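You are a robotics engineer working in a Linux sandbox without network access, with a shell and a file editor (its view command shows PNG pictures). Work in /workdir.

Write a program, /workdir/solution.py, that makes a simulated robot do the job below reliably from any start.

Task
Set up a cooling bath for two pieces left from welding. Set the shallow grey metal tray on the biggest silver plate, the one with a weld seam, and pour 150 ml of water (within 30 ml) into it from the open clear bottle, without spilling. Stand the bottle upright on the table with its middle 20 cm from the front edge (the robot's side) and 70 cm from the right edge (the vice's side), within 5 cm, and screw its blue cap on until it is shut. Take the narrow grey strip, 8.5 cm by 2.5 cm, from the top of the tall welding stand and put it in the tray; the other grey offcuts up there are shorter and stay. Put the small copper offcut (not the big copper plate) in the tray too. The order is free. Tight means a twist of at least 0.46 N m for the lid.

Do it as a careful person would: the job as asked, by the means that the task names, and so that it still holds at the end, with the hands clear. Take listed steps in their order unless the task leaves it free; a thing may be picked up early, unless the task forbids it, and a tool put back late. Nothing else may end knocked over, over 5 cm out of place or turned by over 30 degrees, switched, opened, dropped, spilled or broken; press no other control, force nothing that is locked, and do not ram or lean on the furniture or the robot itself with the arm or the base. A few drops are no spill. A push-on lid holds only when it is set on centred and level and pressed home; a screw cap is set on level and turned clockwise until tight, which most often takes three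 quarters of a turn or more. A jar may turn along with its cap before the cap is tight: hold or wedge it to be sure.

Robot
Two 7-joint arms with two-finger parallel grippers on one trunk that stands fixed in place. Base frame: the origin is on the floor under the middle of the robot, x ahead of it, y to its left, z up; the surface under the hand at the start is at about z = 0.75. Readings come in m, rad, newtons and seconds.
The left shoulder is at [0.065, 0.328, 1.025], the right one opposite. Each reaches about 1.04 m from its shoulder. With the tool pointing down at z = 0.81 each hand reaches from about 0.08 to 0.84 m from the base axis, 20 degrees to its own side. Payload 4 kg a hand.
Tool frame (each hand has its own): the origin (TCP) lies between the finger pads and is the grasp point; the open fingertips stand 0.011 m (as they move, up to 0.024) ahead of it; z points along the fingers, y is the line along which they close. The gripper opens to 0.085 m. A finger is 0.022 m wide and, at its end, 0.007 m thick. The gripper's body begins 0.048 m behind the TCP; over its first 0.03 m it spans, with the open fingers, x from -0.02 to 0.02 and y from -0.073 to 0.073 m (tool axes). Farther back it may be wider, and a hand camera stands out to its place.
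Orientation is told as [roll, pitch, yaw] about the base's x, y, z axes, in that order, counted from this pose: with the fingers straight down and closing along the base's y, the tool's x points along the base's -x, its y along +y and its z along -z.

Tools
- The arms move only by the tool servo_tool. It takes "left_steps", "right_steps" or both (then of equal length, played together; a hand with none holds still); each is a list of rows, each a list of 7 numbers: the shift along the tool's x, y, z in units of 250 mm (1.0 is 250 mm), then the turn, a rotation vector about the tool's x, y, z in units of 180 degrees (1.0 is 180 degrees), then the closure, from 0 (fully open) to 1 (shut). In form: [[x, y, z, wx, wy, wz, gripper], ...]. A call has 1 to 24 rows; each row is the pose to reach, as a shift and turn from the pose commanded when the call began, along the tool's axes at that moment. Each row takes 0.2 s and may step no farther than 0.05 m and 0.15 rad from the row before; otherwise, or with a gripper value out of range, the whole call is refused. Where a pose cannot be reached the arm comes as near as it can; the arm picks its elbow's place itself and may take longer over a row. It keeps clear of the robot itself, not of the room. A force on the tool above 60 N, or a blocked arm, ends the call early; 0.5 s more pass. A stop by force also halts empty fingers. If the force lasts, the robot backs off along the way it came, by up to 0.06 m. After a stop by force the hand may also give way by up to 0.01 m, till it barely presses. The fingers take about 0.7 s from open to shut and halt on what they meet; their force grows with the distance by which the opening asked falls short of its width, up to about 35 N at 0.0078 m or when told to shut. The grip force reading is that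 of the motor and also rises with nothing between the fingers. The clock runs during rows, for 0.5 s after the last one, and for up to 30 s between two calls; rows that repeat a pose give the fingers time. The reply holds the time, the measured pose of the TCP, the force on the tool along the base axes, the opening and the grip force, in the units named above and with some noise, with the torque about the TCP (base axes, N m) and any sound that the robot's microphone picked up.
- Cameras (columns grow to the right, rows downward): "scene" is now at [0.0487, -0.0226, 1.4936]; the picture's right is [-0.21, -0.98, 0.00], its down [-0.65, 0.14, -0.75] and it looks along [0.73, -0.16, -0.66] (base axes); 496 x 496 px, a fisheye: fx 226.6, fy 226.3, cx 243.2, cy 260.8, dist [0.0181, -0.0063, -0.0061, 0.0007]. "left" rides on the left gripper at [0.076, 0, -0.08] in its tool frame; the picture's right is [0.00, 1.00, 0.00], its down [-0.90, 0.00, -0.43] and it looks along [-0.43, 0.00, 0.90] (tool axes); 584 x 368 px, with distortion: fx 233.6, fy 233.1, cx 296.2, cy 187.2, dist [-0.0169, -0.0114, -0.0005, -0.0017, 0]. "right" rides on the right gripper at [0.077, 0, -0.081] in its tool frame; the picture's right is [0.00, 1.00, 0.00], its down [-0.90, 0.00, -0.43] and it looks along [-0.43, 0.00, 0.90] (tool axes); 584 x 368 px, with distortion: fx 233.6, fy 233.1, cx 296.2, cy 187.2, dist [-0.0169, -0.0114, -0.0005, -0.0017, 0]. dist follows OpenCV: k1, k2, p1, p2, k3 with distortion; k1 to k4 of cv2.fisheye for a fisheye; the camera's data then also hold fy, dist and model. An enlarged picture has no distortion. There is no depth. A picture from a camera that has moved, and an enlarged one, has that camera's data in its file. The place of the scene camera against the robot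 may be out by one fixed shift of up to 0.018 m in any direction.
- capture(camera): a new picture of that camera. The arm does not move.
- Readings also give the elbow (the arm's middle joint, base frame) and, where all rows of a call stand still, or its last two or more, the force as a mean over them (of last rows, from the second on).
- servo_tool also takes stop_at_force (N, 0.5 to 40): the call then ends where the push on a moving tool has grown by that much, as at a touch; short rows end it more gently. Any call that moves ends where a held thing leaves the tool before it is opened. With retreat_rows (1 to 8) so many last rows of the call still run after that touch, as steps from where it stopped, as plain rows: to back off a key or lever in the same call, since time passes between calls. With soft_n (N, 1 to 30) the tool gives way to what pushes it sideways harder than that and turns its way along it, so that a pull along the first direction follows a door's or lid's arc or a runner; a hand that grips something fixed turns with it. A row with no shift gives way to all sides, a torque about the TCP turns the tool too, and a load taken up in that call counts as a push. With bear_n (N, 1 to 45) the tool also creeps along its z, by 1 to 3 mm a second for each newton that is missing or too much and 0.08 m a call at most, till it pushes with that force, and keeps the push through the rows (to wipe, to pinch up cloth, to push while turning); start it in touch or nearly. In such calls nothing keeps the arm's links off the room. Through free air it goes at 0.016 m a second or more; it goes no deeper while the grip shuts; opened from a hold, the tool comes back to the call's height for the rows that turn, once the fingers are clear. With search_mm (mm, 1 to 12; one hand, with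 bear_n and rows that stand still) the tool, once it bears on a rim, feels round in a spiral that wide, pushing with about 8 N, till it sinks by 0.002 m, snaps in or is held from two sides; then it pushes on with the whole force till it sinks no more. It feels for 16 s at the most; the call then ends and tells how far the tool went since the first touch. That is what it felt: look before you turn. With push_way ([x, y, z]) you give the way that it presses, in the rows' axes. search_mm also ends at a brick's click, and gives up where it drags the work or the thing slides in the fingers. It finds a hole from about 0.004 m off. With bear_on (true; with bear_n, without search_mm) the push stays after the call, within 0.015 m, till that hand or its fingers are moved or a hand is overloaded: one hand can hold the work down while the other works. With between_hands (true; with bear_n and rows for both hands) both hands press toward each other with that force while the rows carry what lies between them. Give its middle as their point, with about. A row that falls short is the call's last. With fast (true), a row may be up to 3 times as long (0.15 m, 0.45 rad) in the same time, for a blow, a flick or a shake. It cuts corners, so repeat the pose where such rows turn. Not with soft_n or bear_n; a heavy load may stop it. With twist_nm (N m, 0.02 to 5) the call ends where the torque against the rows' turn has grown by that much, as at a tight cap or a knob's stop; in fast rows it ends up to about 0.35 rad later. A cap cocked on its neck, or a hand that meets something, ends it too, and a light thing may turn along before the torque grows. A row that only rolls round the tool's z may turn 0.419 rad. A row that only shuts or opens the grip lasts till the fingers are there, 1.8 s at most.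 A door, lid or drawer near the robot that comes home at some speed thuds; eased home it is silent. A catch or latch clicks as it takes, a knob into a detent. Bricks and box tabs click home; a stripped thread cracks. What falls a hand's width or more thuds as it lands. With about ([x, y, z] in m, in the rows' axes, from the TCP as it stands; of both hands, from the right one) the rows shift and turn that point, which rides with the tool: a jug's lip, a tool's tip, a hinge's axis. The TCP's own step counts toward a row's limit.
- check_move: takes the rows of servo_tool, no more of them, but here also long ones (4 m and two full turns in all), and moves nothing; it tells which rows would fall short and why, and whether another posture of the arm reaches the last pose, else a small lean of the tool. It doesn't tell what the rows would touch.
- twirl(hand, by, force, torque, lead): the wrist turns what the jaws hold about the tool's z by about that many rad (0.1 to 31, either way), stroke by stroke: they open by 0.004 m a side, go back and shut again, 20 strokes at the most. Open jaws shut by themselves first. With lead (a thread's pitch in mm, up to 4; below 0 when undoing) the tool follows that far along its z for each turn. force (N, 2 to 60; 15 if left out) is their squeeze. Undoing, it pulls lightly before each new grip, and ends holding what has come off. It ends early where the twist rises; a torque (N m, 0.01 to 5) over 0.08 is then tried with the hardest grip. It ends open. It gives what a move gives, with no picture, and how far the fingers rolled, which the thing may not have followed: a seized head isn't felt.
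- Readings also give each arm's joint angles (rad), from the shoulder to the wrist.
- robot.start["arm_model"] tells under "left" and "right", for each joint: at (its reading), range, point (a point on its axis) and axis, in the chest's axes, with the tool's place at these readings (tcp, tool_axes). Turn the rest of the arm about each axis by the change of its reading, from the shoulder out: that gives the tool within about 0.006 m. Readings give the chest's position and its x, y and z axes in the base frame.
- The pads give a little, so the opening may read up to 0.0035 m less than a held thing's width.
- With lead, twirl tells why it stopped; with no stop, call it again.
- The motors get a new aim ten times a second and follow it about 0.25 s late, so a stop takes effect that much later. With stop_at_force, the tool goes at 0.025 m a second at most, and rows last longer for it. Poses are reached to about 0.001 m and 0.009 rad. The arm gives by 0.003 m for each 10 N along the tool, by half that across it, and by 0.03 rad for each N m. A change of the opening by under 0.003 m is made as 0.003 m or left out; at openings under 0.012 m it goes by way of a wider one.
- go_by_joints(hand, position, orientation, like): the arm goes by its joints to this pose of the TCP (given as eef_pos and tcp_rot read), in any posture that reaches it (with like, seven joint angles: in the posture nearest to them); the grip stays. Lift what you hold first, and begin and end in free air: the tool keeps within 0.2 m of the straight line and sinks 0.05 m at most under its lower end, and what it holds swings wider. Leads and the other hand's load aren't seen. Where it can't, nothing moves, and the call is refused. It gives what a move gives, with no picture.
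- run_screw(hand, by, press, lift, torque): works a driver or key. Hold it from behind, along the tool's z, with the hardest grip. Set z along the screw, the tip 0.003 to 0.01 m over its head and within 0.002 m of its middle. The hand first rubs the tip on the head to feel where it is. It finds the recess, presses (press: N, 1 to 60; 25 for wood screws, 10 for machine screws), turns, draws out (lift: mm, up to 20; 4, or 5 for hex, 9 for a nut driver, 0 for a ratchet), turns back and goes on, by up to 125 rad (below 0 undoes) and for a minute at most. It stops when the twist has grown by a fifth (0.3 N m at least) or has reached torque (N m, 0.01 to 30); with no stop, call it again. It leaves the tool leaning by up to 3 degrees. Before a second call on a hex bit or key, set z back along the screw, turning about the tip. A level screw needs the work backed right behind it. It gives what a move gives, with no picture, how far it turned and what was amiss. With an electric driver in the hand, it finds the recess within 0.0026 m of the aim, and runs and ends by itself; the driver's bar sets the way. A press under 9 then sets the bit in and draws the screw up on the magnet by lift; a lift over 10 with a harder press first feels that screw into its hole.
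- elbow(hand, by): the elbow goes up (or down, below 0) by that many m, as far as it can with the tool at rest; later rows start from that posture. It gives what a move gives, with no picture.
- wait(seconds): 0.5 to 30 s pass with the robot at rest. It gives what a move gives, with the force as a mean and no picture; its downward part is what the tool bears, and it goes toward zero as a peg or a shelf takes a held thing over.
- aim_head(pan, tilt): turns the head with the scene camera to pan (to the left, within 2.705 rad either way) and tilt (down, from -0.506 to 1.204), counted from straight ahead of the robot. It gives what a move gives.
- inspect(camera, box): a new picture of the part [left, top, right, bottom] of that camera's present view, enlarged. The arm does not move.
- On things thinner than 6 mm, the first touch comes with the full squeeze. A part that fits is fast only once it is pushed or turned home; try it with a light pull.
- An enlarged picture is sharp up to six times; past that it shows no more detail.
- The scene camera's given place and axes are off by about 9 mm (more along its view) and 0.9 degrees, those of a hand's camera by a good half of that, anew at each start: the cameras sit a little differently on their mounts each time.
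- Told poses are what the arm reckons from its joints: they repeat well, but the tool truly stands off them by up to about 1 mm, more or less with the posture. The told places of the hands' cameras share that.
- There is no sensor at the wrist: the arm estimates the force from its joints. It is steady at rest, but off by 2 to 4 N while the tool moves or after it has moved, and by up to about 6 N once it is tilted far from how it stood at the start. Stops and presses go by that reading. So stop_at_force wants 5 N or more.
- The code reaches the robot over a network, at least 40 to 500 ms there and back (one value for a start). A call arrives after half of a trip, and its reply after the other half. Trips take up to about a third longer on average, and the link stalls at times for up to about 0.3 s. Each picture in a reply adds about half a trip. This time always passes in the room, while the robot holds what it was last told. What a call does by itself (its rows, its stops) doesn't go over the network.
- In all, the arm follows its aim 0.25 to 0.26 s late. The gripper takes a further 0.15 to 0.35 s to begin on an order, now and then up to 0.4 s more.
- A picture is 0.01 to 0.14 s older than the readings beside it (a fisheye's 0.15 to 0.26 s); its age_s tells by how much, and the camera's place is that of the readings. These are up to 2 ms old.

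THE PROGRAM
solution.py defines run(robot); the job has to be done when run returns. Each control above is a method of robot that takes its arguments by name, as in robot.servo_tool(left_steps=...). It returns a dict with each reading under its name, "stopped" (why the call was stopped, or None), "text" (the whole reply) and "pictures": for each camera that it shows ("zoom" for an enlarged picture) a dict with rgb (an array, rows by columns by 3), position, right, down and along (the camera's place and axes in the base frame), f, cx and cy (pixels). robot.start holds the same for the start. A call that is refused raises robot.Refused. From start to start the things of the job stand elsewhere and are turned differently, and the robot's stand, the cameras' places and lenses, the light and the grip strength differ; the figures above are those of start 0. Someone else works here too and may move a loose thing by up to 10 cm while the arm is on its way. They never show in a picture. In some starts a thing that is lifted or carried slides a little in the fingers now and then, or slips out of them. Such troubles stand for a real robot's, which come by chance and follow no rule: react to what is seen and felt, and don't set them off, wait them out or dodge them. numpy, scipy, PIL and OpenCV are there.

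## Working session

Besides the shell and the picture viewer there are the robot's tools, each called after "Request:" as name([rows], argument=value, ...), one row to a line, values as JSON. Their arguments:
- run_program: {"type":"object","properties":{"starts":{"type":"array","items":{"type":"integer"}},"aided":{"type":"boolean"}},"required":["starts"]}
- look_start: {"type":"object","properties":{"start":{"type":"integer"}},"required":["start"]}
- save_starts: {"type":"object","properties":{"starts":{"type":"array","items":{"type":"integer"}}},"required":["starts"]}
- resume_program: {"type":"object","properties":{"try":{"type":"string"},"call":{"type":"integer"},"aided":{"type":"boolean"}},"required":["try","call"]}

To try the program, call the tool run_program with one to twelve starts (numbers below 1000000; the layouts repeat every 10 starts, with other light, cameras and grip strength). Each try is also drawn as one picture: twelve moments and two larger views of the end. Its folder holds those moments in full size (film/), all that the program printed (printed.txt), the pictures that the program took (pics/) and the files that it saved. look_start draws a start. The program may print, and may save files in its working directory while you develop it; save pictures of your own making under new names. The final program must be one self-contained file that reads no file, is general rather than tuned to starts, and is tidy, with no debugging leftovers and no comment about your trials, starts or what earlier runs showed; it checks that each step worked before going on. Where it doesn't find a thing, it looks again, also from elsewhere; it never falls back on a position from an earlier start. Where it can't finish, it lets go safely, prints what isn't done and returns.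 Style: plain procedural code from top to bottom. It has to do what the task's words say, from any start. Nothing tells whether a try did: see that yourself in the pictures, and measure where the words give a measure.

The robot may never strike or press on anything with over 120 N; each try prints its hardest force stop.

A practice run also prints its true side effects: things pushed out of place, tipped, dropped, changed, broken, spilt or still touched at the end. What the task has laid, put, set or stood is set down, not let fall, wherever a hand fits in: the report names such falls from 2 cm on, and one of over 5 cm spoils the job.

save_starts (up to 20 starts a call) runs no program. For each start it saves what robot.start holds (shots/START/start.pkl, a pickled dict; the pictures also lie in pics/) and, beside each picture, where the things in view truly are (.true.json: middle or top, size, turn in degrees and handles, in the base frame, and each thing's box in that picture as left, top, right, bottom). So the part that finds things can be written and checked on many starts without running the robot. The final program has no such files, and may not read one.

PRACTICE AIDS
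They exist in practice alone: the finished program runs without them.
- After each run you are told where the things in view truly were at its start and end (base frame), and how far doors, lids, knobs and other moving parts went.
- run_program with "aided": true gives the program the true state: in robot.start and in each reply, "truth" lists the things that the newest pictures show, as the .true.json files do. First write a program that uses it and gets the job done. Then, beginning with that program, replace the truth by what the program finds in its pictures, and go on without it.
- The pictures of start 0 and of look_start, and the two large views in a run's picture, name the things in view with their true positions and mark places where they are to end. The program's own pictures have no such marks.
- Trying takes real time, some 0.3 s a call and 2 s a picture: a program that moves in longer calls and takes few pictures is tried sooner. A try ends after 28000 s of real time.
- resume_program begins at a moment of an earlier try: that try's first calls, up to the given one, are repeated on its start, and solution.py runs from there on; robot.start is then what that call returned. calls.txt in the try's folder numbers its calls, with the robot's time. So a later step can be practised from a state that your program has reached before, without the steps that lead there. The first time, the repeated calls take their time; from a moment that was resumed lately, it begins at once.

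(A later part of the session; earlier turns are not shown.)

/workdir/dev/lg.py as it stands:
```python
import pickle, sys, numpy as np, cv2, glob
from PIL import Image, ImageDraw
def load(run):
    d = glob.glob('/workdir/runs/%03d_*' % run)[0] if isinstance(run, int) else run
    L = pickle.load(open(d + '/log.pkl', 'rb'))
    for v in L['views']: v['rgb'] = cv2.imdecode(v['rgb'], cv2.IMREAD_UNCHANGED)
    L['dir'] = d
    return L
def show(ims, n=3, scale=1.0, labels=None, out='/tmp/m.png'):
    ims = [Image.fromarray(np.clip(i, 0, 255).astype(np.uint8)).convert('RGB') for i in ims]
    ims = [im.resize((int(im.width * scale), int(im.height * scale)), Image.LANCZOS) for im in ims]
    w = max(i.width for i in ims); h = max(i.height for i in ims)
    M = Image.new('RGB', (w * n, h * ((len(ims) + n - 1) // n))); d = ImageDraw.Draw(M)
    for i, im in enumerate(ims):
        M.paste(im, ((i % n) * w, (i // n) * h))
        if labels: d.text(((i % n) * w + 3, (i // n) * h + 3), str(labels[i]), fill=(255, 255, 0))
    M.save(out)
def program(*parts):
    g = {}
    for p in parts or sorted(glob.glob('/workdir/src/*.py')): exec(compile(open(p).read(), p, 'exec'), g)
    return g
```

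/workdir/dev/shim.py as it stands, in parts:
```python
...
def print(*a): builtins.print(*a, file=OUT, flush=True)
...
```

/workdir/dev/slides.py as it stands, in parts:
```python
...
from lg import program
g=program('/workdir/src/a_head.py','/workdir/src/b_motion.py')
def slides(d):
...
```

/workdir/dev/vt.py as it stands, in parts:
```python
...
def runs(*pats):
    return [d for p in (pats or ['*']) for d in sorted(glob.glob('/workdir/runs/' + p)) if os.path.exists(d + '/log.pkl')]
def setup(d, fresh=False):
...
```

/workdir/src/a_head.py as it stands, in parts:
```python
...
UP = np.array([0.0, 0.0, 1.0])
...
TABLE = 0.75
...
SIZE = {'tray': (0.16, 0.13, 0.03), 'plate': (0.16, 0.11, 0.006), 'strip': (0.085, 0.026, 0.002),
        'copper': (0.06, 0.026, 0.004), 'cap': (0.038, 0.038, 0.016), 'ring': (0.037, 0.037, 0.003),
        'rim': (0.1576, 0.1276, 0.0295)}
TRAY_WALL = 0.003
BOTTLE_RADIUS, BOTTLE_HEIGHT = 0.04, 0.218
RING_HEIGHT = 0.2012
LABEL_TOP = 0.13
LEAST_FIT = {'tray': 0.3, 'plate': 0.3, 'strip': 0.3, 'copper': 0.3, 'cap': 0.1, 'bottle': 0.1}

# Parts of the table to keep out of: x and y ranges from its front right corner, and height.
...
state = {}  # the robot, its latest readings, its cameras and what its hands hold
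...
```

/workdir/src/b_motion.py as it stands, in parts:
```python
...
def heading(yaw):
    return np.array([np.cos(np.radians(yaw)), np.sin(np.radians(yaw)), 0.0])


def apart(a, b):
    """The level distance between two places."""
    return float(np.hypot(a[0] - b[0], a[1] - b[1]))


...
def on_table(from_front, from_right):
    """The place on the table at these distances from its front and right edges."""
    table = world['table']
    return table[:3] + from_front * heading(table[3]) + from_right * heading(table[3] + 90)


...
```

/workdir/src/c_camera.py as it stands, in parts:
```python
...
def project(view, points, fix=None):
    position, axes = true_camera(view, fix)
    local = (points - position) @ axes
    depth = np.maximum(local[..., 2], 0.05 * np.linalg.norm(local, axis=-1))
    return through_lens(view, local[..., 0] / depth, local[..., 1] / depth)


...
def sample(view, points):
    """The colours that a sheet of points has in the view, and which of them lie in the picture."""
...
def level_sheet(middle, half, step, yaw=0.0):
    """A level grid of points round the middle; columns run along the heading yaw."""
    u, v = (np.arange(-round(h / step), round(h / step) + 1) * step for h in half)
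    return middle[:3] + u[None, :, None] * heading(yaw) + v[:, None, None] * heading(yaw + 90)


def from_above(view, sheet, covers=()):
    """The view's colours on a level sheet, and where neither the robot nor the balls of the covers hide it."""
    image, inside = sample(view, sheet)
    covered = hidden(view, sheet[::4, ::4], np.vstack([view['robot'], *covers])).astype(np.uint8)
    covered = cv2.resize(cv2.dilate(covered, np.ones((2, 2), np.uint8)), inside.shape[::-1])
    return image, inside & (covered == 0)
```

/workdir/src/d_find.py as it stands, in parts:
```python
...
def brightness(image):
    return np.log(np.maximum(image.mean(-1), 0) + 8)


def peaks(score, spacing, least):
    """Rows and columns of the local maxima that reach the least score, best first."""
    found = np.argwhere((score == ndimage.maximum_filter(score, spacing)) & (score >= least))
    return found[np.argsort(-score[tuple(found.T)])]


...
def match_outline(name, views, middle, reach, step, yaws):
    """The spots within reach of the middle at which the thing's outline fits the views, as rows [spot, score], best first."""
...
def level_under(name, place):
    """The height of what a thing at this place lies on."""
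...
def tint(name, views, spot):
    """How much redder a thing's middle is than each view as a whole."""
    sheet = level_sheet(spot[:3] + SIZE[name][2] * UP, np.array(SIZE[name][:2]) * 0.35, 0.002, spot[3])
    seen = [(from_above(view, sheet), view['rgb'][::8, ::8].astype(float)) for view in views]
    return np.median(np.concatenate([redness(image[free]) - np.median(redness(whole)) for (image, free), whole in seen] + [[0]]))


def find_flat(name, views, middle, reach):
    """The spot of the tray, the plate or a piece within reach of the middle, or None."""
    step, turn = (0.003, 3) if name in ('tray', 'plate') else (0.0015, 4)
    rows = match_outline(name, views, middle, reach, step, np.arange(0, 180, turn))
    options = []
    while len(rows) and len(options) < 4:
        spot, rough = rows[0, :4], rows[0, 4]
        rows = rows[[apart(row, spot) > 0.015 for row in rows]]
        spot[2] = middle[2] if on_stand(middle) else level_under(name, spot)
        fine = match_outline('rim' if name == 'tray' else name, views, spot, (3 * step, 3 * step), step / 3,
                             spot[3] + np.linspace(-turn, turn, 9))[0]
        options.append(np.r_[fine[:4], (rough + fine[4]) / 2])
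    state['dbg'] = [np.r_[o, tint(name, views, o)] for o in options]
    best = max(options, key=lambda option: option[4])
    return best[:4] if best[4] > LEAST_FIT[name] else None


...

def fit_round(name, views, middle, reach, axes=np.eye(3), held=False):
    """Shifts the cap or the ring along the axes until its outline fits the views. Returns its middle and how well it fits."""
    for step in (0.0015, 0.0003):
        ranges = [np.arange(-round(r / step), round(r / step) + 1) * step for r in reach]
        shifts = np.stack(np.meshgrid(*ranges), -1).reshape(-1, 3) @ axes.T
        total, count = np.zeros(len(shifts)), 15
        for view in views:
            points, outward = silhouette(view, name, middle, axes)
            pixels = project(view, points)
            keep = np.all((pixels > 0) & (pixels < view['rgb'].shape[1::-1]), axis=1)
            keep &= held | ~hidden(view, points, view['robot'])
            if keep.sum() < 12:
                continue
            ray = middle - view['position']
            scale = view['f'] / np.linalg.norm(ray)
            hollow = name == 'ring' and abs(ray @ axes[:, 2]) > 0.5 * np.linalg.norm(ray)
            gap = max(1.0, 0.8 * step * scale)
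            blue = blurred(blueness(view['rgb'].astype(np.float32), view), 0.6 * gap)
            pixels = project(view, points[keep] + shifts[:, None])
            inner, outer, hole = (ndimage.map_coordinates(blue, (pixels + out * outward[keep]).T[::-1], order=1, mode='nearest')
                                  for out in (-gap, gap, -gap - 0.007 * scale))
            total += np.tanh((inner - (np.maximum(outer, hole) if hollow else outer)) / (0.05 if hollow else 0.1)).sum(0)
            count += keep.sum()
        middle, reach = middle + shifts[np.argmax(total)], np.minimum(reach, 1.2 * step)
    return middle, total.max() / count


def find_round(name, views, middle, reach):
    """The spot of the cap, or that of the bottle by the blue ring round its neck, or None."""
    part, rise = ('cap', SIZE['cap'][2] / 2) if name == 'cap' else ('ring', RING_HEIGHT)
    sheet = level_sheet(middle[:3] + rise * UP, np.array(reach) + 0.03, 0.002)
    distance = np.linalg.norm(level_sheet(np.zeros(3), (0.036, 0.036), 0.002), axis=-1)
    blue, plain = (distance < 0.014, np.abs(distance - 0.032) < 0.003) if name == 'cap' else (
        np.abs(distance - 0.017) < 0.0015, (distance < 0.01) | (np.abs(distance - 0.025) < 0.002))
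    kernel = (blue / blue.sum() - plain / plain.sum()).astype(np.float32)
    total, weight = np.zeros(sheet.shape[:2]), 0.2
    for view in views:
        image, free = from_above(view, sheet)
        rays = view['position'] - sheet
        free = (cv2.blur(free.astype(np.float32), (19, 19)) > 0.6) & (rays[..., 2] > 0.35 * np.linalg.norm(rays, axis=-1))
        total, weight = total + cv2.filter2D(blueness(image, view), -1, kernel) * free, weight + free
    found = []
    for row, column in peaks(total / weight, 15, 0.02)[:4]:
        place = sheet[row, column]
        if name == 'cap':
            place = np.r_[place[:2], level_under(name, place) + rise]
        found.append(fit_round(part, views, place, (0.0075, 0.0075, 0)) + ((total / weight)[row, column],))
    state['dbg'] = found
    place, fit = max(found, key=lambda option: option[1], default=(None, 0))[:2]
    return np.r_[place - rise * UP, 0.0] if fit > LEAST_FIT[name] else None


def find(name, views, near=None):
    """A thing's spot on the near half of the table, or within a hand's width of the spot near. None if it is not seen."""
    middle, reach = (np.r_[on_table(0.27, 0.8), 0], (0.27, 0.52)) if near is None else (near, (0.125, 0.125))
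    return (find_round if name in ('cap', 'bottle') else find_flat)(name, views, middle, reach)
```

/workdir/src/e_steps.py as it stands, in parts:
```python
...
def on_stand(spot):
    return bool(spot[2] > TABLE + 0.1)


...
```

View /tmp/m.png

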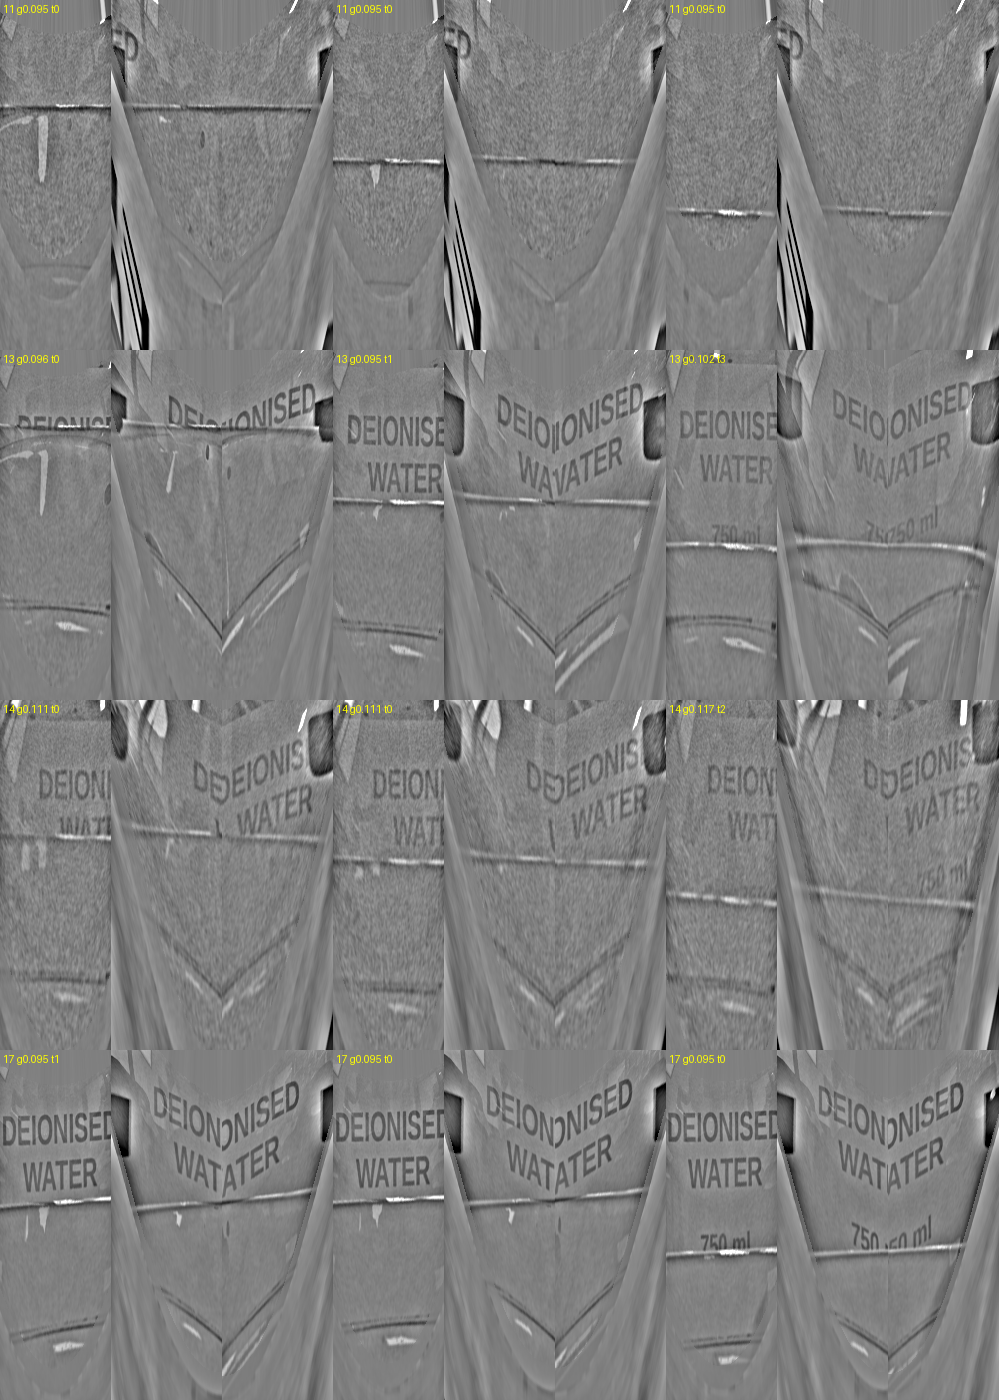

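```bash
cd /workdir && cat dev/test_repick.py; for r in 011 012 013 014 015; do echo "== $r"; diff <(tail -40 runs/${r}_start12/solution.py) <(tail -40 runs/015_start12/solution.py) | head -20; cat runs/${r}_start12/printed.txt | tail -5; done; ls /tmp/*.py
```

```text
def run(robot):
    state.update({'robot': robot, 'now': dict(robot.start), 'closure': {'left': 0.55, 'right': 0.0}, 'plain view': {},
                  'load': {hand: np.zeros((0, 4)) for hand in HANDS},
                  'mount fix': {camera: np.zeros(6) for camera in (*HANDS, 'scene')}})
    def where():
        t = [t for t in call('capture', camera='left')['truth'] if t['name'] == 'run-off strip']
        print(state['now']['clock'], pose('left')[0], t[0]['centre'] if t else None)
        return np.r_[t[0]['centre'][:2], 0.753] if t else p
    p = np.array([0.401, 0.253, 0.753])
    glide('left', raised(present_way('left'), 0.05), raised(pinch_way(p, -54.0, 0, 0.026), 0.12))
    for h in (0.04,):
        p = where()
        way = pinch_way(p, -54.0, 0, 0.026)
        glide('left', raised(way, h))
    glide('left', raised(way, 0.005), step=0.005, stop_at_force=10)
    print(touch_down('left', way, 0.012))
    glide('left', raised(present_way('left'), 0.0006))
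    print(set_grip('left', 0))
    glide('left', raised(way, 0.04), step=0.01)
    way = pinch_way(np.array([0.395, 0.265, 0.753]), -80.0, 0, 0.026)
    glide('left', raised(way, 0.04), raised(way, 0.01), step=0.01)
    where()
    print(touch_down('left', way, 0.012))
    set_grip('left', 0.036)
    glide('left', raised(way, 0.15))
    where()
== 011
1,21c1,14
<     offsets = balls[:, :3] - position
<     keep = np.linalg.norm(offsets, axis=1) > balls[:, 3] + 0.015
<     offsets, radii = offsets[keep], balls[keep, 3]
<     along = (rays / length) @ offsets.T
<     miss = np.sum(offsets ** 2, axis=1) - along ** 2
<     return np.any((miss < radii ** 2) & (along > 0) & (along < length), axis=-1)
< 
< 
< def level_sheet(middle, half, step, yaw=0.0):
<     """A level grid of points round the middle; columns run along the heading yaw."""
<     u, v = (np.arange(-round(h / step), round(h / step) + 1) * step for h in half)
<     return middle[:3] + u[None, :, None] * heading(yaw) + v[:, None, None] * heading(yaw + 90)
< 
< 
< def from_above(view, sheet, balls=None):
<     """The view's colours on a level sheet, and where it has a free sight of it."""
<     image, inside = sample(view, sheet)
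<     balls = view['robot'] if balls is None else np.vstack([view['robot'], balls])
<     covered = hidden(view, sheet[::4, ::4], balls).astype(np.uint8)
  File "solution.py", line 461, in run
    way = pinch_way(p, 36.0, 0, 0.026)
          ^^^^^^^^^
NameError: name 'pinch_way' is not defined
== 012
1,7d0
< 
< def run(robot):
<     state.update({'robot': robot, 'now': dict(robot.start), 'closure': {'left': 0.0, 'right': 0.0}, 'plain view': {},
<                   'load': {hand: np.zeros((0, 4)) for hand in HANDS},
<                   'mount fix': {camera: np.zeros(6) for camera in (*HANDS, 'scene')}})
<     world.clear()
<     survey()
25a19,22
>     def where():
>         t = [t for t in call('capture', camera='left')['truth'] if t['name'] == 'run-off strip']
>         print(state['now']['clock'], pose('left')[0], t[0]['centre'] if t else None)
>         return np.r_[t[0]['centre'][:2], 0.753] if t else p
27,29c24,28
<     way = pinch_way(p, 36.0, 0, 0.026)
<     glide('left', raised(present_way('left'), 0.05), raised(way, 0.12), raised(way, 0.04))
<     look('left')
---
>     glide('left', raised(present_way('left'), 0.05), raised(pinch_way(p, -54.0, 0, 0.026), 0.12))
>     for h in (0.04,):
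0.0008641957619101026
0.0
0.0022641957619100594
== 013
1,2d0
<     world.clear()
<     survey()
26,27c24,25
<     glide('left', raised(present_way('left'), 0.05), raised(pinch_way(p, 36.0, 0, 0.026), 0.12))
<     for h in (0.12, 0.09, 0.06, 0.04, 0.04, 0.02):
---
>     glide('left', raised(present_way('left'), 0.05), raised(pinch_way(p, -54.0, 0, 0.026), 0.12))
>     for h in (0.04,):
29c27
<         way = pinch_way(p, 36.0, 0, 0.026)
---
>         way = pinch_way(p, -54.0, 0, 0.026)
35c33,35
<     glide('left', raised(way, 0.008), step=0.004)
---
>     glide('left', raised(way, 0.04), step=0.01)
>     way = pinch_way(np.array([0.395, 0.265, 0.753]), -80.0, 0, 0.026)
>     glide('left', raised(way, 0.04), raised(way, 0.01), step=0.01)
0.0010641957619100806
0.0
168.6 [0.4011 0.2525 0.7848] [0.401, 0.252, 0.755]
0.0021641957619100705
174.3 [0.3999 0.2541 0.9277] [0.399, 0.255, 0.755]
== 014
1,2d0
<     world.clear()
<     survey()
27c25
<     for h in (0.12, 0.09, 0.06, 0.04, 0.04, 0.02):
---
>     for h in (0.04,):
35c33,35
<     glide('left', raised(way, 0.008), step=0.004)
---
>     glide('left', raised(way, 0.04), step=0.01)
>     way = pinch_way(np.array([0.395, 0.265, 0.753]), -80.0, 0, 0.026)
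>     glide('left', raised(way, 0.04), raised(way, 0.01), step=0.01)
-0.0011358042380898992
0.026
166.5 [0.4006 0.2528 0.7845] [0.4, 0.253, 0.762]
0.0003641957619101577
170.9 [0.4001 0.2537 0.9276] [0.401, 0.253, 0.755]
== 015
-0.0010358042380899102
0.0256
165.4 [0.3951 0.2652 0.787 ] [0.395, 0.266, 0.764]
0.0005641957619101357
170.0 [0.3936 0.2656 0.927 ] [0.396, 0.265, 0.755]
/tmp/mv.py
/tmp/t.py
/tmp/t1.py
/tmp/t2.py
/tmp/t3.py
/tmp/t4.py
/tmp/t5.py
/tmp/t6.py
/tmp/t7.py
/tmp/t8.py
/tmp/t9.py
/tmp/tab.py
```

```bash
cd /workdir && for d in runs/010_start1*; do echo $d; grep -E "servo l .*\[0\.3[56][0-9]*, 0\.(39|40|4,)[0-9]*,? 1\.1[34]" $d/log.txt | sed -e 's/.* q \(\[[^]]*\]\).*/\1/' | tr -d ' ' | tr '\n' ' '; echo;  grep -E "servo r .*\[0\.3[78][0-9]*, -0\.(49|50|5,)[0-9]*,? 1\.(09|1)" $d/log.txt | sed -e 's/.* q \(\[[^]]*\]\).*/\1/' | tr -d ' ' | tr '\n' ' '; echo; done; python - <<'E'
import pickle
s=pickle.load(open('/workdir/shots/0/start.pkl','rb'))
print([ [round(x,2) for x in j['range']] for j in s['arm_model']['left']['joints']] if 'joints' in s['arm_model']['left'] else s['arm_model']['left'])
E
```

```text
runs/010_start10
[-0.6,-0.0,-0.4,1.6,-0.0,1.6,0.2] [-0.2,-0.0,0.1,1.6,-0.0,1.6,0.2] [-0.3,-0.0,-0.1,1.6,-0.0,1.6,0.2] [-0.3,-0.0,-0.1,1.6,-0.0,1.6,0.2] 
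[-0.4,0.1,0.1,1.6,-0.0,1.5,0.5] [-0.5,0.1,0.0,1.6,-0.0,1.5,0.5] [-0.4,0.1,0.1,1.6,-0.0,1.5,0.5] 
runs/010_start11
[-0.4,-0.0,-0.1,1.6,0.0,1.6,0.2] [-0.0,-0.0,0.2,1.6,-0.0,1.6,0.2] [0.1,-0.0,0.3,1.6,0.0,1.6,0.2] [0.1,-0.0,0.3,1.6,0.0,1.6,0.2] 
[-0.2,0.1,0.3,1.6,-0.0,1.5,0.5] [-0.4,0.1,0.1,1.6,-0.0,1.5,0.5] [-0.4,0.1,0.1,1.6,-0.0,1.5,0.5] [-0.9,0.1,-0.5,1.5,0.1,1.5,0.4] [-0.9,0.1,-0.5,1.5,0.1,1.5,0.4] [-0.4,0.1,0.1,1.6,-0.0,1.5,0.5] 
runs/010_start12
[-0.2,-0.0,0.1,1.6,-0.0,1.6,0.2] [0.2,-0.0,0.4,1.6,0.0,1.6,0.2] [-0.1,-0.0,0.1,1.6,0.0,1.6,0.2] [0.5,-0.0,0.7,1.6,0.0,1.6,0.2] [0.5,-0.0,0.7,1.6,0.0,1.6,0.2] 
[-0.2,0.1,0.3,1.6,-0.0,1.5,0.5] [-0.4,0.1,0.1,1.6,-0.0,1.5,0.5] [-0.4,0.1,0.1,1.6,-0.0,1.5,0.5] [-0.7,0.1,-0.3,1.5,0.0,1.5,0.5] [-0.7,0.1,-0.3,1.5,0.0,1.5,0.5] [-0.4,0.1,0.2,1.6,-0.0,1.5,0.5] 
runs/010_start13
[-0.5,-0.0,-0.2,1.6,0.0,1.6,0.2] [-0.1,-0.0,0.1,1.6,0.0,1.6,0.2] [-0.2,-0.0,-0.0,1.6,-0.0,1.6,0.2] [-0.2,-0.0,-0.0,1.6,-0.0,1.6,0.2] 
[-0.3,0.1,0.2,1.6,-0.0,1.5,0.5] [-0.5,0.1,0.0,1.6,-0.0,1.5,0.5] [-0.5,0.1,0.0,1.6,-0.0,1.5,0.5] [-0.8,0.1,-0.4,1.5,0.1,1.5,0.4] [-0.8,0.1,-0.4,1.5,0.1,1.5,0.4] [-1.2,0.2,-0.9,1.5,0.2,1.5,0.3] 
runs/010_start14
[-0.6,-0.0,-0.3,1.6,0.0,1.6,0.2] [-0.2,-0.0,0.1,1.6,-0.0,1.6,0.2] [1.6,-0.5,1.2,1.6,0.4,1.7,-0.4] [1.6,-0.5,1.2,1.6,0.4,1.7,-0.4] 
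[-0.4,0.1,0.2,1.6,-0.0,1.5,0.5] [-0.5,0.1,0.0,1.6,-0.0,1.5,0.5] [-0.5,0.1,0.0,1.6,-0.0,1.5,0.5] [-0.5,0.1,0.0,1.6,-0.0,1.5,0.5] [-0.4,0.1,0.1,1.6,-0.0,1.5,0.5] [-0.4,0.1,0.1,1.6,-0.0,1.5,0.5] [-0.4,0.1,0.1,1.6,-0.0,1.5,0.5] [-0.4,0.1,0.1,1.6,-0.0,1.5,0.5] [-0.4,0.1,0.1,1.6,-0.0,1.5,0.5] 
runs/010_start15
[-0.4,-0.0,-0.1,1.6,0.0,1.6,0.2] [-0.0,-0.0,0.2,1.6,0.0,1.6,0.2] [-1.0,-0.0,-0.8,1.6,-0.0,1.6,0.3] [-1.0,-0.0,-0.8,1.6,-0.0,1.6,0.3] 
[-0.2,0.1,0.3,1.6,-0.0,1.5,0.5] [-0.5,0.1,0.0,1.6,-0.0,1.5,0.5] [-0.5,0.1,0.0,1.6,-0.0,1.5,0.5] [-1.0,0.1,-0.5,1.5,0.1,1.5,0.4] [-1.0,0.2,-0.5,1.5,0.1,1.5,0.4] [-2.7,-0.3,-1.9,1.5,-0.3,1.5,0.9] 
runs/010_start16
[0.2,-0.0,0.4,1.6,0.0,1.6,0.2] [1.3,-0.2,1.3,1.6,0.2,1.6,-0.0] [1.1,-0.1,1.2,1.6,0.1,1.6,0.1] [1.1,-0.1,1.2,1.6,0.1,1.6,0.1] 
[-0.3,0.1,0.2,1.6,-0.0,1.5,0.5] [-0.4,0.1,0.1,1.6,-0.0,1.5,0.5] [-0.4,0.1,0.1,1.6,-0.0,1.5,0.5] [-0.4,0.1,0.1,1.6,-0.0,1.5,0.5] [-0.4,0.1,0.1,1.6,-0.0,1.5,0.5] [-0.3,0.1,0.2,1.6,-0.0,1.5,0.5] 
runs/010_start17
[0.0,-0.0,0.3,1.6,0.0,1.6,0.2] [1.2,-0.2,1.2,1.6,0.2,1.6,0.0] [-0.2,-0.0,0.0,1.6,0.0,1.6,0.2] [-0.2,-0.0,0.0,1.6,0.0,1.6,0.2] 
[-0.3,0.1,0.2,1.6,-0.0,1.5,0.5] [-0.4,0.1,0.1,1.6,-0.0,1.5,0.5] [-0.4,0.1,0.1,1.6,-0.0,1.5,0.5] [-1.0,0.2,-0.6,1.5,0.1,1.5,0.4] [-1.0,0.2,-0.6,1.5,0.1,1.5,0.4] [-0.6,0.1,-0.1,1.6,0.0,1.5,0.5] 
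runs/010_start18
[-0.5,-0.0,-0.3,1.6,-0.0,1.6,0.2] [-0.1,-0.0,0.1,1.6,-0.0,1.6,0.2] [-0.0,-0.0,0.2,1.6,0.0,1.6,0.2] [-0.0,-0.0,0.2,1.6,0.0,1.6,0.2] [-2.0,-0.0,-1.7,1.6,-0.0,1.6,0.3] [-2.0,-0.0,-1.7,1.6,-0.0,1.6,0.3] 
[-0.3,0.1,0.2,1.6,-0.0,1.5,0.5] [-0.5,0.1,0.0,1.6,-0.0,1.5,0.5] [-0.5,0.1,0.0,1.6,-0.0,1.5,0.5] [-0.6,0.1,-0.1,1.6,0.0,1.5,0.5] [-0.6,0.1,-0.1,1.6,0.0,1.5,0.5] [-0.8,0.1,-0.4,1.5,0.1,1.5,0.4] 
runs/010_start19
[0.1,-0.0,0.4,1.6,0.0,1.6,0.2] [1.3,-0.2,1.3,1.6,0.2,1.6,-0.0] [0.8,-0.1,1.0,1.6,0.1,1.6,0.2] [0.8,-0.1,1.0,1.6,0.1,1.6,0.2] [0.5,-0.0,0.7,1.6,0.0,1.6,0.2] [0.5,-0.0,0.7,1.6,0.0,1.6,0.2] 
[-0.2,0.1,0.3,1.6,-0.0,1.5,0.5] [-0.4,0.1,0.1,1.6,-0.0,1.5,0.5] [-0.4,0.1,0.1,1.6,-0.0,1.5,0.5] [-0.3,0.1,0.2,1.6,-0.0,1.5,0.5] [-0.3,0.1,0.2,1.6,-0.0,1.5,0.5] [-0.4,0.1,0.1,1.6,-0.0,1.5,0.5] [-0.4,0.1,0.1,1.6,-0.0,1.5,0.5] [-0.3,0.1,0.2,1.6,-0.0,1.5,0.5] 
{'at': [1.92423, -0.60528, 1.14424, 1.62036, 0.55693, 1.76802, 2.40506], 'range': [[-3.05433, 3.05433], [-2.19911, 2.19911], [-3.05433, 3.05433], [0.03491, 2.53073], [-3.05433, 3.05433], [-2.04204, 2.04204], [-3.05433, 3.05433]], 'point': [[0.06, 0.33, -0.1284], [0.065, 0.3281, 0.0], [0.1125, 0.4383, 0.173], [0.1498, 0.547, 0.3493], [0.2969, 0.4059, 0.3931], [0.3737, 0.3359, 0.4137], [0.3734, 0.336, 0.2462]], 'axis': [[0.0, 0.0, -1.0], [0.9382, -0.3461, 0.0], [0.1969, 0.5339, 0.8223], [0.6472, 0.5592, -0.5181], [0.7257, -0.6599, 0.1944], [0.6727, 0.7399, 0.0006], [-0.0008, 0.0015, -1.0]], 'slides': [False, False, False, False, False, False, False], 'tcp': [0.3733, 0.3362, 0.1042], 'tool_axes': [[-1.0, 0.0014, 0.0008], [0.0014, 1.0, 0.0015], [-0.0008, 0.0015, -1.0]]}
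```

```bash
cd /workdir && grep -A75 -m1 ">> take_bottle" runs/010_start14/log.txt | grep -v truth | sed -e 's/stopped in row \([0-9]*\) ([a-z ]*)/STOP\1/' | cut -c1-150 | awk 'NR<=16 || NR%3==0' | head -40; grep -A22 ">> seat_cap" runs/010_start14/log.txt | cut -c1-260 | tail -16
```

```text
>> take_bottle []
118 200.4 servo r 19 [0.38, -0.4981, 1.0999] [-0.1  0.2] w 0.02 Fz -1.1 q [-0.4, 0.1, 0.1, 1.6, -0.0, 1.5, 0.5] ez 1.4429  
119 202.1 servo l 1 [0.3596, 0.4016, 1.1382] [ 0.3 -0. ] w 0.0853 Fz 0.5 q [1.6, -0.5, 1.2, 1.6, 0.4, 1.7, -0.4] ez 1.4011  
120 207.2 servo l 11 [0.4195, -0.021, 1.1] [-44.1  -0.3] w 0.0853 Fz -0.9 q [1.0, 0.5, 0.4, 1.1, -0.2, 1.6, 0.1] ez 1.398  
121 211.1 servo l 12 [0.5005, -0.0992, 1.0807] [-43.8  81.3] w 0.0853 Fz 0.2 q [0.5, 0.5, -0.4, 2.3, -0.1, -1.0, 0.2] ez 1.4039  
122 213.4 servo l 7 [0.4203, -0.1195, 1.0796] [-90.   80.8] w 0.0853 Fz -0.6 q [-0.0, 0.6, -0.6, 2.0, 1.4, -0.9, -0.5] ez 1.3709  
124 216.4 servo l 9 [0.2646, 0.0109, 0.9149] [-105.1   81.4] w 0.0853 Fz -1.6 q [-0.2, 1.0, -0.4, 2.4, 1.8, -1.0, 0.1] ez 1.246  
127 218.6 servo l 4 [0.2591, -0.0126, 0.8444] [-105.2   80.9] w 0.0853 Fz -2.2 q [-0.2, 1.2, -0.4, 2.3, 1.7, -1.0, 0.3] ez 1.1621  
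129 220.3 servo l 3 [0.2545, -0.0327, 0.8457] [-104.7   80.8] w 0.0853 Fz -3.4 q [-0.1, 1.3, -0.4, 2.3, 1.6, -0.9, 0.4] ez 1.1571  
130 223.0 servo l 10 [0.2432, -0.0714, 0.8448] [-105.3   80.8] w 0.0853 Fz -0.7 q [-0.0, 1.3, -0.5, 2.3, 1.4, -0.9, 0.4] ez 1.148  
131 224.8 servo l 1 [0.2432, -0.0711, 0.845] [-105.3   80.9] w 0.0784 Fz -0.3 q [-0.0, 1.3, -0.5, 2.3, 1.4, -0.9, 0.4] ez 1.148  
>> pour []
132 227.4 servo l 7 [0.2433, -0.0708, 0.8731] [-105.    81.3] w 0.0775 Fz -6.3 q [-0.0, 1.2, -0.5, 2.3, 1.4, -0.9, 0.4] ez 1.178  
134 229.5 servo l 5 [0.2435, -0.0709, 0.8887] [-105.    81.1] w 0.0775 Fz -5.5 q [-0.0, 1.2, -0.6, 2.3, 1.4, -0.9, 0.3] ez 1.1971  
136 235.3 servo l 24 [0.4836, -0.1761, 0.8883] [-85.   80.8] w 0.0775 Fz -5.9 q [0.1, 1.2, -0.6, 1.8, 1.2, -0.8, 0.0] ez 1.194  
137 237.4 servo l 7 [0.5424, -0.201, 0.8882] [-79.9  80.7] w 0.0775 Fz -5.2 q [0.1, 1.2, -0.6, 1.7, 1.2, -0.8, -0.1] ez 1.183  
140 241.4 wait r 0 [0.3801, -0.4982, 1.0999] [-0.1  0.2] w 0.02 Fz -1.1 q [-0.4, 0.1, 0.1, 1.6, -0.0, 1.5, 0.5] ez 1.4429  
146 252.4 servo l 19 [0.5438, -0.2021, 0.8988] [-80.2  80.8] w 0.0775 Fz -4.6 q [0.2, 1.1, -0.5, 1.7, 1.0, -0.8, 0.3] ez 1.2041  
150 263.3 servo l 21 [0.5438, -0.2035, 0.8761] [-80.4  81.2] w 0.0775 Fz -3.9 q [0.0, 1.3, -0.7, 1.5, 1.5, -0.7, -1.2] ez 1.1251  
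153 276.4 servo l 7 [0.5437, -0.2026, 0.8601] [-82.4  83.3] w 0.0775 Fz -4.6 q [0.0, 1.4, -0.7, 1.4, 1.6, -0.8, -1.8] ez 1.088  
157 292.0 servo l 7 [0.5438, -0.2034, 0.8925] [-79.8  80.8] w 0.0775 Fz -5.2 q [0.1, 1.2, -0.6, 1.7, 1.1, -0.8, -0.1] ez 1.1872  
163 301.2 wait r 0 [0.3801, -0.4982, 1.0999] [-0.1  0.2] w 0.02 Fz -1.0 q [-0.4, 0.1, 0.1, 1.6, -0.0, 1.5, 0.5] ez 1.4429  
168 312.1 servo l 11 [0.544, -0.203, 0.8928] [-80.1  80.9] w 0.0775 Fz -4.9 q [0.1, 1.2, -0.6, 1.7, 1.2, -0.7, -0.1] ez 1.1851  
171 328.0 servo l 24 [0.5438, -0.203, 0.8602] [-81.8  82.8] w 0.0768 Fz -4.4 q [0.0, 1.4, -0.7, 1.4, 1.6, -0.8, -1.7] ez 1.0909  
175 344.8 servo l 24 [0.5444, -0.2025, 0.8994] [-79.8  81. ] w 0.0768 Fz -4.4 q [0.1, 1.2, -0.7, 1.6, 1.3, -0.7, -0.6] ez 1.167  
181 354.0 servo l 11 [0.5437, -0.2022, 0.9041] [-80.1  81. ] w 0.0768 Fz -3.6 q [0.1, 1.2, -0.7, 1.6, 1.3, -0.7, -0.5] ez 1.172  
185 364.2 wait r 0 [0.3801, -0.4982, 1.0999] [-0.1  0.2] w 0.02 Fz -1.2 q [-0.4, 0.1, 0.1, 1.6, -0.0, 1.5, 0.5] ez 1.4429  
   truth 407.8 cap [0.364, -0.194, 1.012] -37.0 0
204 407.8 servo r 4 [0.3654, -0.1944, 1.0278] [-9.8 -0.1] w 0.0369 Fz 0.0 q [-0.0, 0.1, -0.5, 1.8, 0.1, 1.2, -0.6] ez 1.4432  
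   truth 409.9 cap [0.399, -0.199, 0.988] -37.0 0
206 409.9 servo r 5 [0.4003, -0.1993, 1.0038] [-9.8 -0.1] w 0.0369 Fz -0.5 q [-0.0, 0.2, -0.5, 1.8, 0.1, 1.2, -0.6] ez 1.437  
   truth 411.1 cap [0.401, -0.199, 0.982] -37.0 0
208 411.1 servo r 1 [0.4025, -0.1992, 0.9979] [-10.2   0. ] w 0.0369 Fz -0.5 q [-0.0, 0.2, -0.4, 1.8, 0.1, 1.1, -0.7] ez 1.4359  
   truth 413.1 cap [0.402, -0.199, 0.976] -37.0 0
209 413.1 servo r 11 [0.403, -0.1989, 0.9924] [-10.2   0. ] w 0.0369 Fz 0.6 q [-0.0, 0.2, -0.4, 1.8, 0.1, 1.1, -0.7] ez 1.435 stopped in row 6 (right hand): the force on the tool changed by as much as  
210 414.5 servo r 8 [0.403, -0.1986, 0.9926] [-10.2   0. ] w 0.0369 Fz 1.7 q [-0.0, 0.2, -0.4, 1.8, 0.1, 1.1, -0.7] ez 1.4351 stopped in row 4 (right hand): the force on the tool changed by as much as  
cap touch 0.008799999999999919
211 416.0 servo r 4 [0.4028, -0.1984, 0.9923] [-10.2   0.1] w 0.0369 Fz 7.3 q [-0.0, 0.2, -0.4, 1.8, 0.1, 1.1, -0.7] ez 1.435  
212 417.9 servo r 6 [0.4024, -0.1986, 0.9923] [-53.1  -0.2] w 0.0369 Fz 3.3 q [0.1, 0.2, -0.3, 1.8, 0.1, 1.1, -1.4] ez 1.4359  
   truth 473.7 cap [0.4, -0.196, 0.964] 107.0 1
213 473.7 twirl r 0 [0.3993, -0.1964, 0.9919] [16.8  0.3] w 0.0552 Fz -0.4 q [0.1, 0.2, -0.3, 1.8, 0.1, 1.1, -0.1] ez 1.437 the twist at the wrist rose to the torque asked for ['fingers rolled: 8.814', 'strokes: 5']
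214 474.8 servo r 1 [0.3993, -0.1964, 0.9918] [16.8  0.3] w 0.06 Fz -0.5 q [0.1, 0.2, -0.3, 1.8, 0.1, 1.1, -0.1] ez 1.437  
215 476.3 servo r 4 [0.399, -0.1961, 1.0519] [16.8  0.3] w 0.06 Fz -2.5 q [0.1, 0.2, -0.3, 1.7, 0.0, 1.3, -0.1] ez 1.4409  
```

```bash
cd /workdir && cp -r src /tmp/src_old && python - <<'E'
import re
p='src/d_find.py'; s=open(p).read()
a=s.index('def find_flat(name')
s=s[:a]+'''def could_be(name, views, spot):
    """Tells the pieces from their like: copper by its colour, a fallen strip by not having lain there before."""
    if name == 'strip' and not on_stand(spot):
        before = match_outline(name, state['first views'], spot, (0.006, 0.006), 0.0015, spot[3] + np.array([-4, 0, 4]))
        if before[0, 4] > 0.55:
            return False
    return name not in PIECES or (tint(name, views, spot) > 0.065) == (name == 'copper')


def find_flat(name, views, middle, reach):
    """The spot of the tray, the plate or a piece within reach of the middle, and how well it fits."""
    step, turn = (0.0015, 4) if name in PIECES else (0.003, 3)
    rows = match_outline(name, views, middle, reach, step, np.arange(0, 180, turn))
    options = []
    for _ in range(10):
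        if len(rows) == 0 or len(options) == 4:
            break
        spot, rough = rows[0, :4], rows[0, 4]
        rows = rows[[apart(row, spot) > 0.015 for row in rows]]
        spot[2] = middle[2] if on_stand(middle) else level_under(name, spot)
        fine = match_outline('rim' if name == 'tray' else name, views, spot, (3 * step, 3 * step), step / 3,
                             spot[3] + np.linspace(-turn, turn, 9))[0]
        if could_be(name, views, fine[:4]):
            options.append((fine[:4], (rough + fine[4]) / 2))
    return options


# ---------------------------------------------------------------- finding round blue things

def blueness(image, view):
    return (image[..., 2] - image[..., 0]) / np.float32(3 * np.median(view['rgb'][::8, ::8]) + 30)


def silhouette(view, name, middle, axes):
    """Points on the outline that the cap or the ring has in the view, and the outward directions there in the picture."""
    angles, (width, _, height) = np.radians(np.arange(0, 360, 4)), SIZE[name]
    circle = np.c_[np.cos(angles), np.sin(angles), 0 * angles]
    points = middle + np.vstack([circle * (width / 2 - inward) + side * UP * (height / 2 - BEVEL + inward)
                                 for side in (-1, 1) for inward in (0, BEVEL)]) @ axes.T
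    pixels = project(view, points)
    outward = np.vstack([circle[::4, :2], circle[2::4, :2] @ np.linalg.inv(np.linalg.cholesky(np.cov(pixels.T)))])
    outward /= np.linalg.norm(outward, axis=1, keepdims=True)
    return points[np.argmax(outward @ pixels.T, axis=1)], outward


'''+s[s.index('def fit_round('):s.index('def find_round(')]+'''def find_round(name, views, middle, reach):
    """Spots for the cap, or for the bottle by the blue ring round its neck or by its cap, and how well they fit."""
    part = 'ring' if name == 'bottle' and not state['capped'] else 'cap'
    rise = RING_HEIGHT if part == 'ring' else SIZE['cap'][2] / 2 + CAP_SEAT * (name == 'bottle')
    sheet = level_sheet(middle[:3] + rise * UP, np.array(reach) + 0.03, 0.002)
    distance = np.linalg.norm(level_sheet(np.zeros(3), (0.036, 0.036), 0.002), axis=-1)
    blue, plain = (distance < 0.014, np.abs(distance - 0.032) < 0.003) if part == 'cap' else (
        np.abs(distance - 0.017) < 0.0015, (distance < 0.01) | (np.abs(distance - 0.025) < 0.002))
    kernel = (blue / blue.sum() - plain / plain.sum()).astype(np.float32)
    total, weight = np.zeros(sheet.shape[:2]), 0.2
    for view in views:
        image, free = from_above(view, sheet)
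        rays = view['position'] - sheet
        free = (cv2.blur(free.astype(np.float32), (19, 19)) > 0.6) & (rays[..., 2] > 0.35 * np.linalg.norm(rays, axis=-1))
        total, weight = total + cv2.filter2D(blueness(image, view), -1, kernel) * free, weight + free
    options = []
    for place in [middle, *(sheet[row, column] for row, column in peaks(total / weight, 15, 0.02)[:4])]:
        place = np.r_[place[:2], rise + (level_under(name, place) if name == 'cap' else TABLE)]
        place, fit = fit_round(part, views, place, (0.0075, 0.0075, 0))
        options.append((np.r_[place - rise * UP, 0.0], fit))
    return options


def find(name, views, near=None):
    """A thing's spot on the near half of the table, or within a hand's width of the spot near. None if it is not seen."""
    middle, reach = (np.r_[on_table(0.27, 0.8), 0], (0.27, 0.52)) if near is None else (near, (0.125, 0.125))
    options = (find_round if name in ('cap', 'bottle') else find_flat)(name, views, middle, reach)
    spot, fit = max(options, key=lambda option: option[1], default=(None, 0))
    return spot if fit > LEAST_FIT[name] else None


# ---------------------------------------------------------------- the water in the bottle

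def water_line(view, foot, axis, levels):
    """How much the bottle's far wall shows one thin, unbroken and about level line at each of the levels."""
    bearing = np.degrees(np.arctan2(*(foot + 0.1 * axis - view['position'])[1::-1]))
    out = np.array([heading(bearing + angle) for angle in range(-40, 41)])
    out *= BOTTLE_BORE / np.sqrt(1 - (out @ axis) ** 2)[:, None]
    image, inside = sample(view, foot + levels[:, None, None] * axis + out)
    ridge = np.abs(ndimage.gaussian_filter(brightness(image), (1.5, 2.0), order=(2, 0))) * inside
    ridge = ndimage.uniform_filter1d(ridge, 5, axis=0)
    ridge /= ridge + 4 * np.median(ridge[inside])
    rows, columns = np.indices(ridge.shape)
    slanted = [ndimage.map_coordinates(ridge, [rows + slope * (columns - 40), columns], order=1)
               for slope in np.linspace(-0.25, 0.25, 21)]
    return np.percentile(slanted, 30, axis=2).max(0)
'''
s=s.replace('''"""The spot of the tray, the plate or a piece within reach of the middle, and how well it fits."""''','''"""Spots for the tray, the plate or a piece within reach of the middle, and how well they fit."""''')
open(p,'w').write(s)
p='src/a_head.py'; s=open(p).read()
s=s.replace("""BOTTLE_RADIUS, BOTTLE_HEIGHT = 0.04, 0.218
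RING_HEIGHT = 0.2012
LABEL_TOP = 0.13
LEAST_FIT = {'tray': 0.3, 'plate': 0.3, 'strip': 0.3, 'copper': 0.3, 'cap': 0.1, 'bottle': 0.1}
""","""PIECES = ('strip', 'copper')
BOTTLE_RADIUS, BOTTLE_BORE, BOTTLE_HEIGHT = 0.04, 0.0385, 0.218
RING_HEIGHT, CAP_SEAT, BEVEL = 0.2012, 0.209, 0.0009
LEAST_FIT = {'tray': 0.45, 'plate': 0.68, 'strip': 0.68, 'copper': 0.78, 'cap': 0.35, 'bottle': 0.3}
""")
open(p,'w').write(s)
E
cat > /tmp/t10.py <<'E'
import sys; sys.path.insert(0,'/workdir/dev')
from vt import *
np.set_printoptions(linewidth=220,suppress=True,precision=2)
levels=np.arange(0.03,.128,.0004)
for d in runs('009*','010*'):
    L=setup(d); o=[]
    for f in [f for f in L['finds'] if f['name']=='level']:
        V=[L['views'][k] for k in f['views'][1:]]
        P,A=V[0]['tool']['left']; c=(np.array(V[0]['truth']['bottle']['centre'])-P)@A; ax=UP@A
        S=[]
        for v in V:
            P,A=v['tool']['left']; axis=A@ax; foot=P+A@c-.109*axis
            S.append(water_line(v,foot,axis,levels))
        S=np.array(S); T=np.exp(np.log(ndimage.gaussian_filter1d(ndimage.maximum_filter1d(S,7,axis=1),2,axis=1)+1e-3).mean(0)); k=T.argmax()
        far=np.abs(levels-levels[k])>.007
        print(d[-7:],'t%d'%V[0]['truth']['bottle']['tilt'],'L %.1f  score %.2f rival %.2f'%(levels[k]*1000,T[k],T[far].max()),levels[S.argmax(1)]*1000,S.max(1),S[:,far].max(1))
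E
OMP_NUM_THREADS=1 python /tmp/t10.py
```

```text
_start0 t21 L 82.4  score 0.28 rival 0.23 [ 82.  126.8] [0.41 0.23] [0.26 0.23]
_start0 t20 L 61.6  score 0.24 rival 0.22 [61.2 45.2] [0.25 0.23] [0.25 0.23]
_start3 t20 L 89.2  score 0.38 rival 0.29 [88.  96.8] [0.66 0.34] [0.31 0.34]
_start3 t19 L 106.8  score 0.28 rival 0.28 [109.2 105.6] [0.3  0.35] [0.26 0.33]
start11 t0 L 96.8  score 0.69 rival 0.27 [96.8 96.8 96.8] [0.69 0.71 0.68] [0.49 0.24 0.23]
start11 t0 L 75.2  score 0.68 rival 0.23 [75.2 76.  74.8] [0.69 0.66 0.71] [0.23 0.22 0.24]
start11 t0 L 54.8  score 0.67 rival 0.22 [54.8 55.6 54. ] [0.69 0.65 0.67] [0.23 0.23 0.22]
start12 t1 L 94.4  score 0.68 rival 0.34 [94.  95.2 94. ] [0.71 0.69 0.65] [0.45 0.25 0.32]
start12 t2 L 79.6  score 0.62 rival 0.29 [79.2 80.4 78.8] [0.62 0.63 0.63] [0.44 0.25 0.27]
start12 t2 L 60.8  score 0.64 rival 0.28 [60.8 61.2 60.8] [0.65 0.63 0.64] [0.4  0.24 0.25]
start13 t0 L 108.8  score 0.70 rival 0.34 [108.8 109.2 108.4] [0.73 0.73 0.66] [0.65 0.3  0.35]
start13 t1 L 79.2  score 0.69 rival 0.30 [78.8 79.2 78.4] [0.75 0.72 0.62] [0.44 0.25 0.29]
start13 t3 L 62.0  score 0.70 rival 0.29 [61.2 62.4 61.2] [0.73 0.7  0.68] [0.49 0.24 0.26]
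start14 t0 L 85.6  score 0.51 rival 0.26 [85.2 86.4 85.2] [0.45 0.59 0.52] [0.33 0.22 0.32]
start14 t0 L 75.2  score 0.55 rival 0.27 [75.6 76.4 74.8] [0.58 0.54 0.54] [0.3  0.24 0.33]
start14 t2 L 60.4  score 0.53 rival 0.25 [60.  62.  58.8] [0.59 0.55 0.53] [0.26 0.24 0.32]
start15 t0 L 86.0  score 0.69 rival 0.27 [86.  87.6 85.2] [0.65 0.74 0.71] [0.48 0.23 0.29]
start15 t1 L 78.4  score 0.70 rival 0.25 [78.  80.  77.2] [0.78 0.68 0.71] [0.25 0.23 0.27]
start15 t1 L 59.2  score 0.70 rival 0.27 [58.4 60.8 57.2] [0.74 0.69 0.74] [0.22 0.24 0.3 ]
start16 t1 L 109.2  score 0.71 rival 0.36 [108.8 110.4 108.4] [0.73 0.71 0.72] [0.51 0.33 0.3 ]
start16 t0 L 78.0  score 0.69 rival 0.26 [77.6 79.2 77.2] [0.7  0.67 0.72] [0.28 0.24 0.23]
start16 t1 L 56.8  score 0.66 rival 0.25 [56. 58. 56.] [0.72 0.62 0.68] [0.25 0.22 0.24]
start17 t1 L 78.8  score 0.74 rival 0.35 [78.4 77.6 80.4] [0.76 0.75 0.76] [0.48 0.27 0.36]
start17 t0 L 80.0  score 0.74 rival 0.35 [79.6 79.2 80.8] [0.74 0.75 0.76] [0.46 0.26 0.36]
start17 t0 L 59.2  score 0.76 rival 0.36 [58.8 58.4 60. ] [0.76 0.76 0.77] [0.49 0.28 0.36]
start19 t2 L 80.8  score 0.71 rival 0.28 [80.4 80.8 80. ] [0.71 0.7  0.72] [0.6  0.27 0.24]
start19 t2 L 78.4  score 0.70 rival 0.29 [78.4 78.8 78. ] [0.7  0.69 0.72] [0.61 0.3  0.24]
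start19 t3 L 61.2  score 0.70 rival 0.28 [60.4 62.  60. ] [0.73 0.69 0.7 ] [0.44 0.26 0.26]
```

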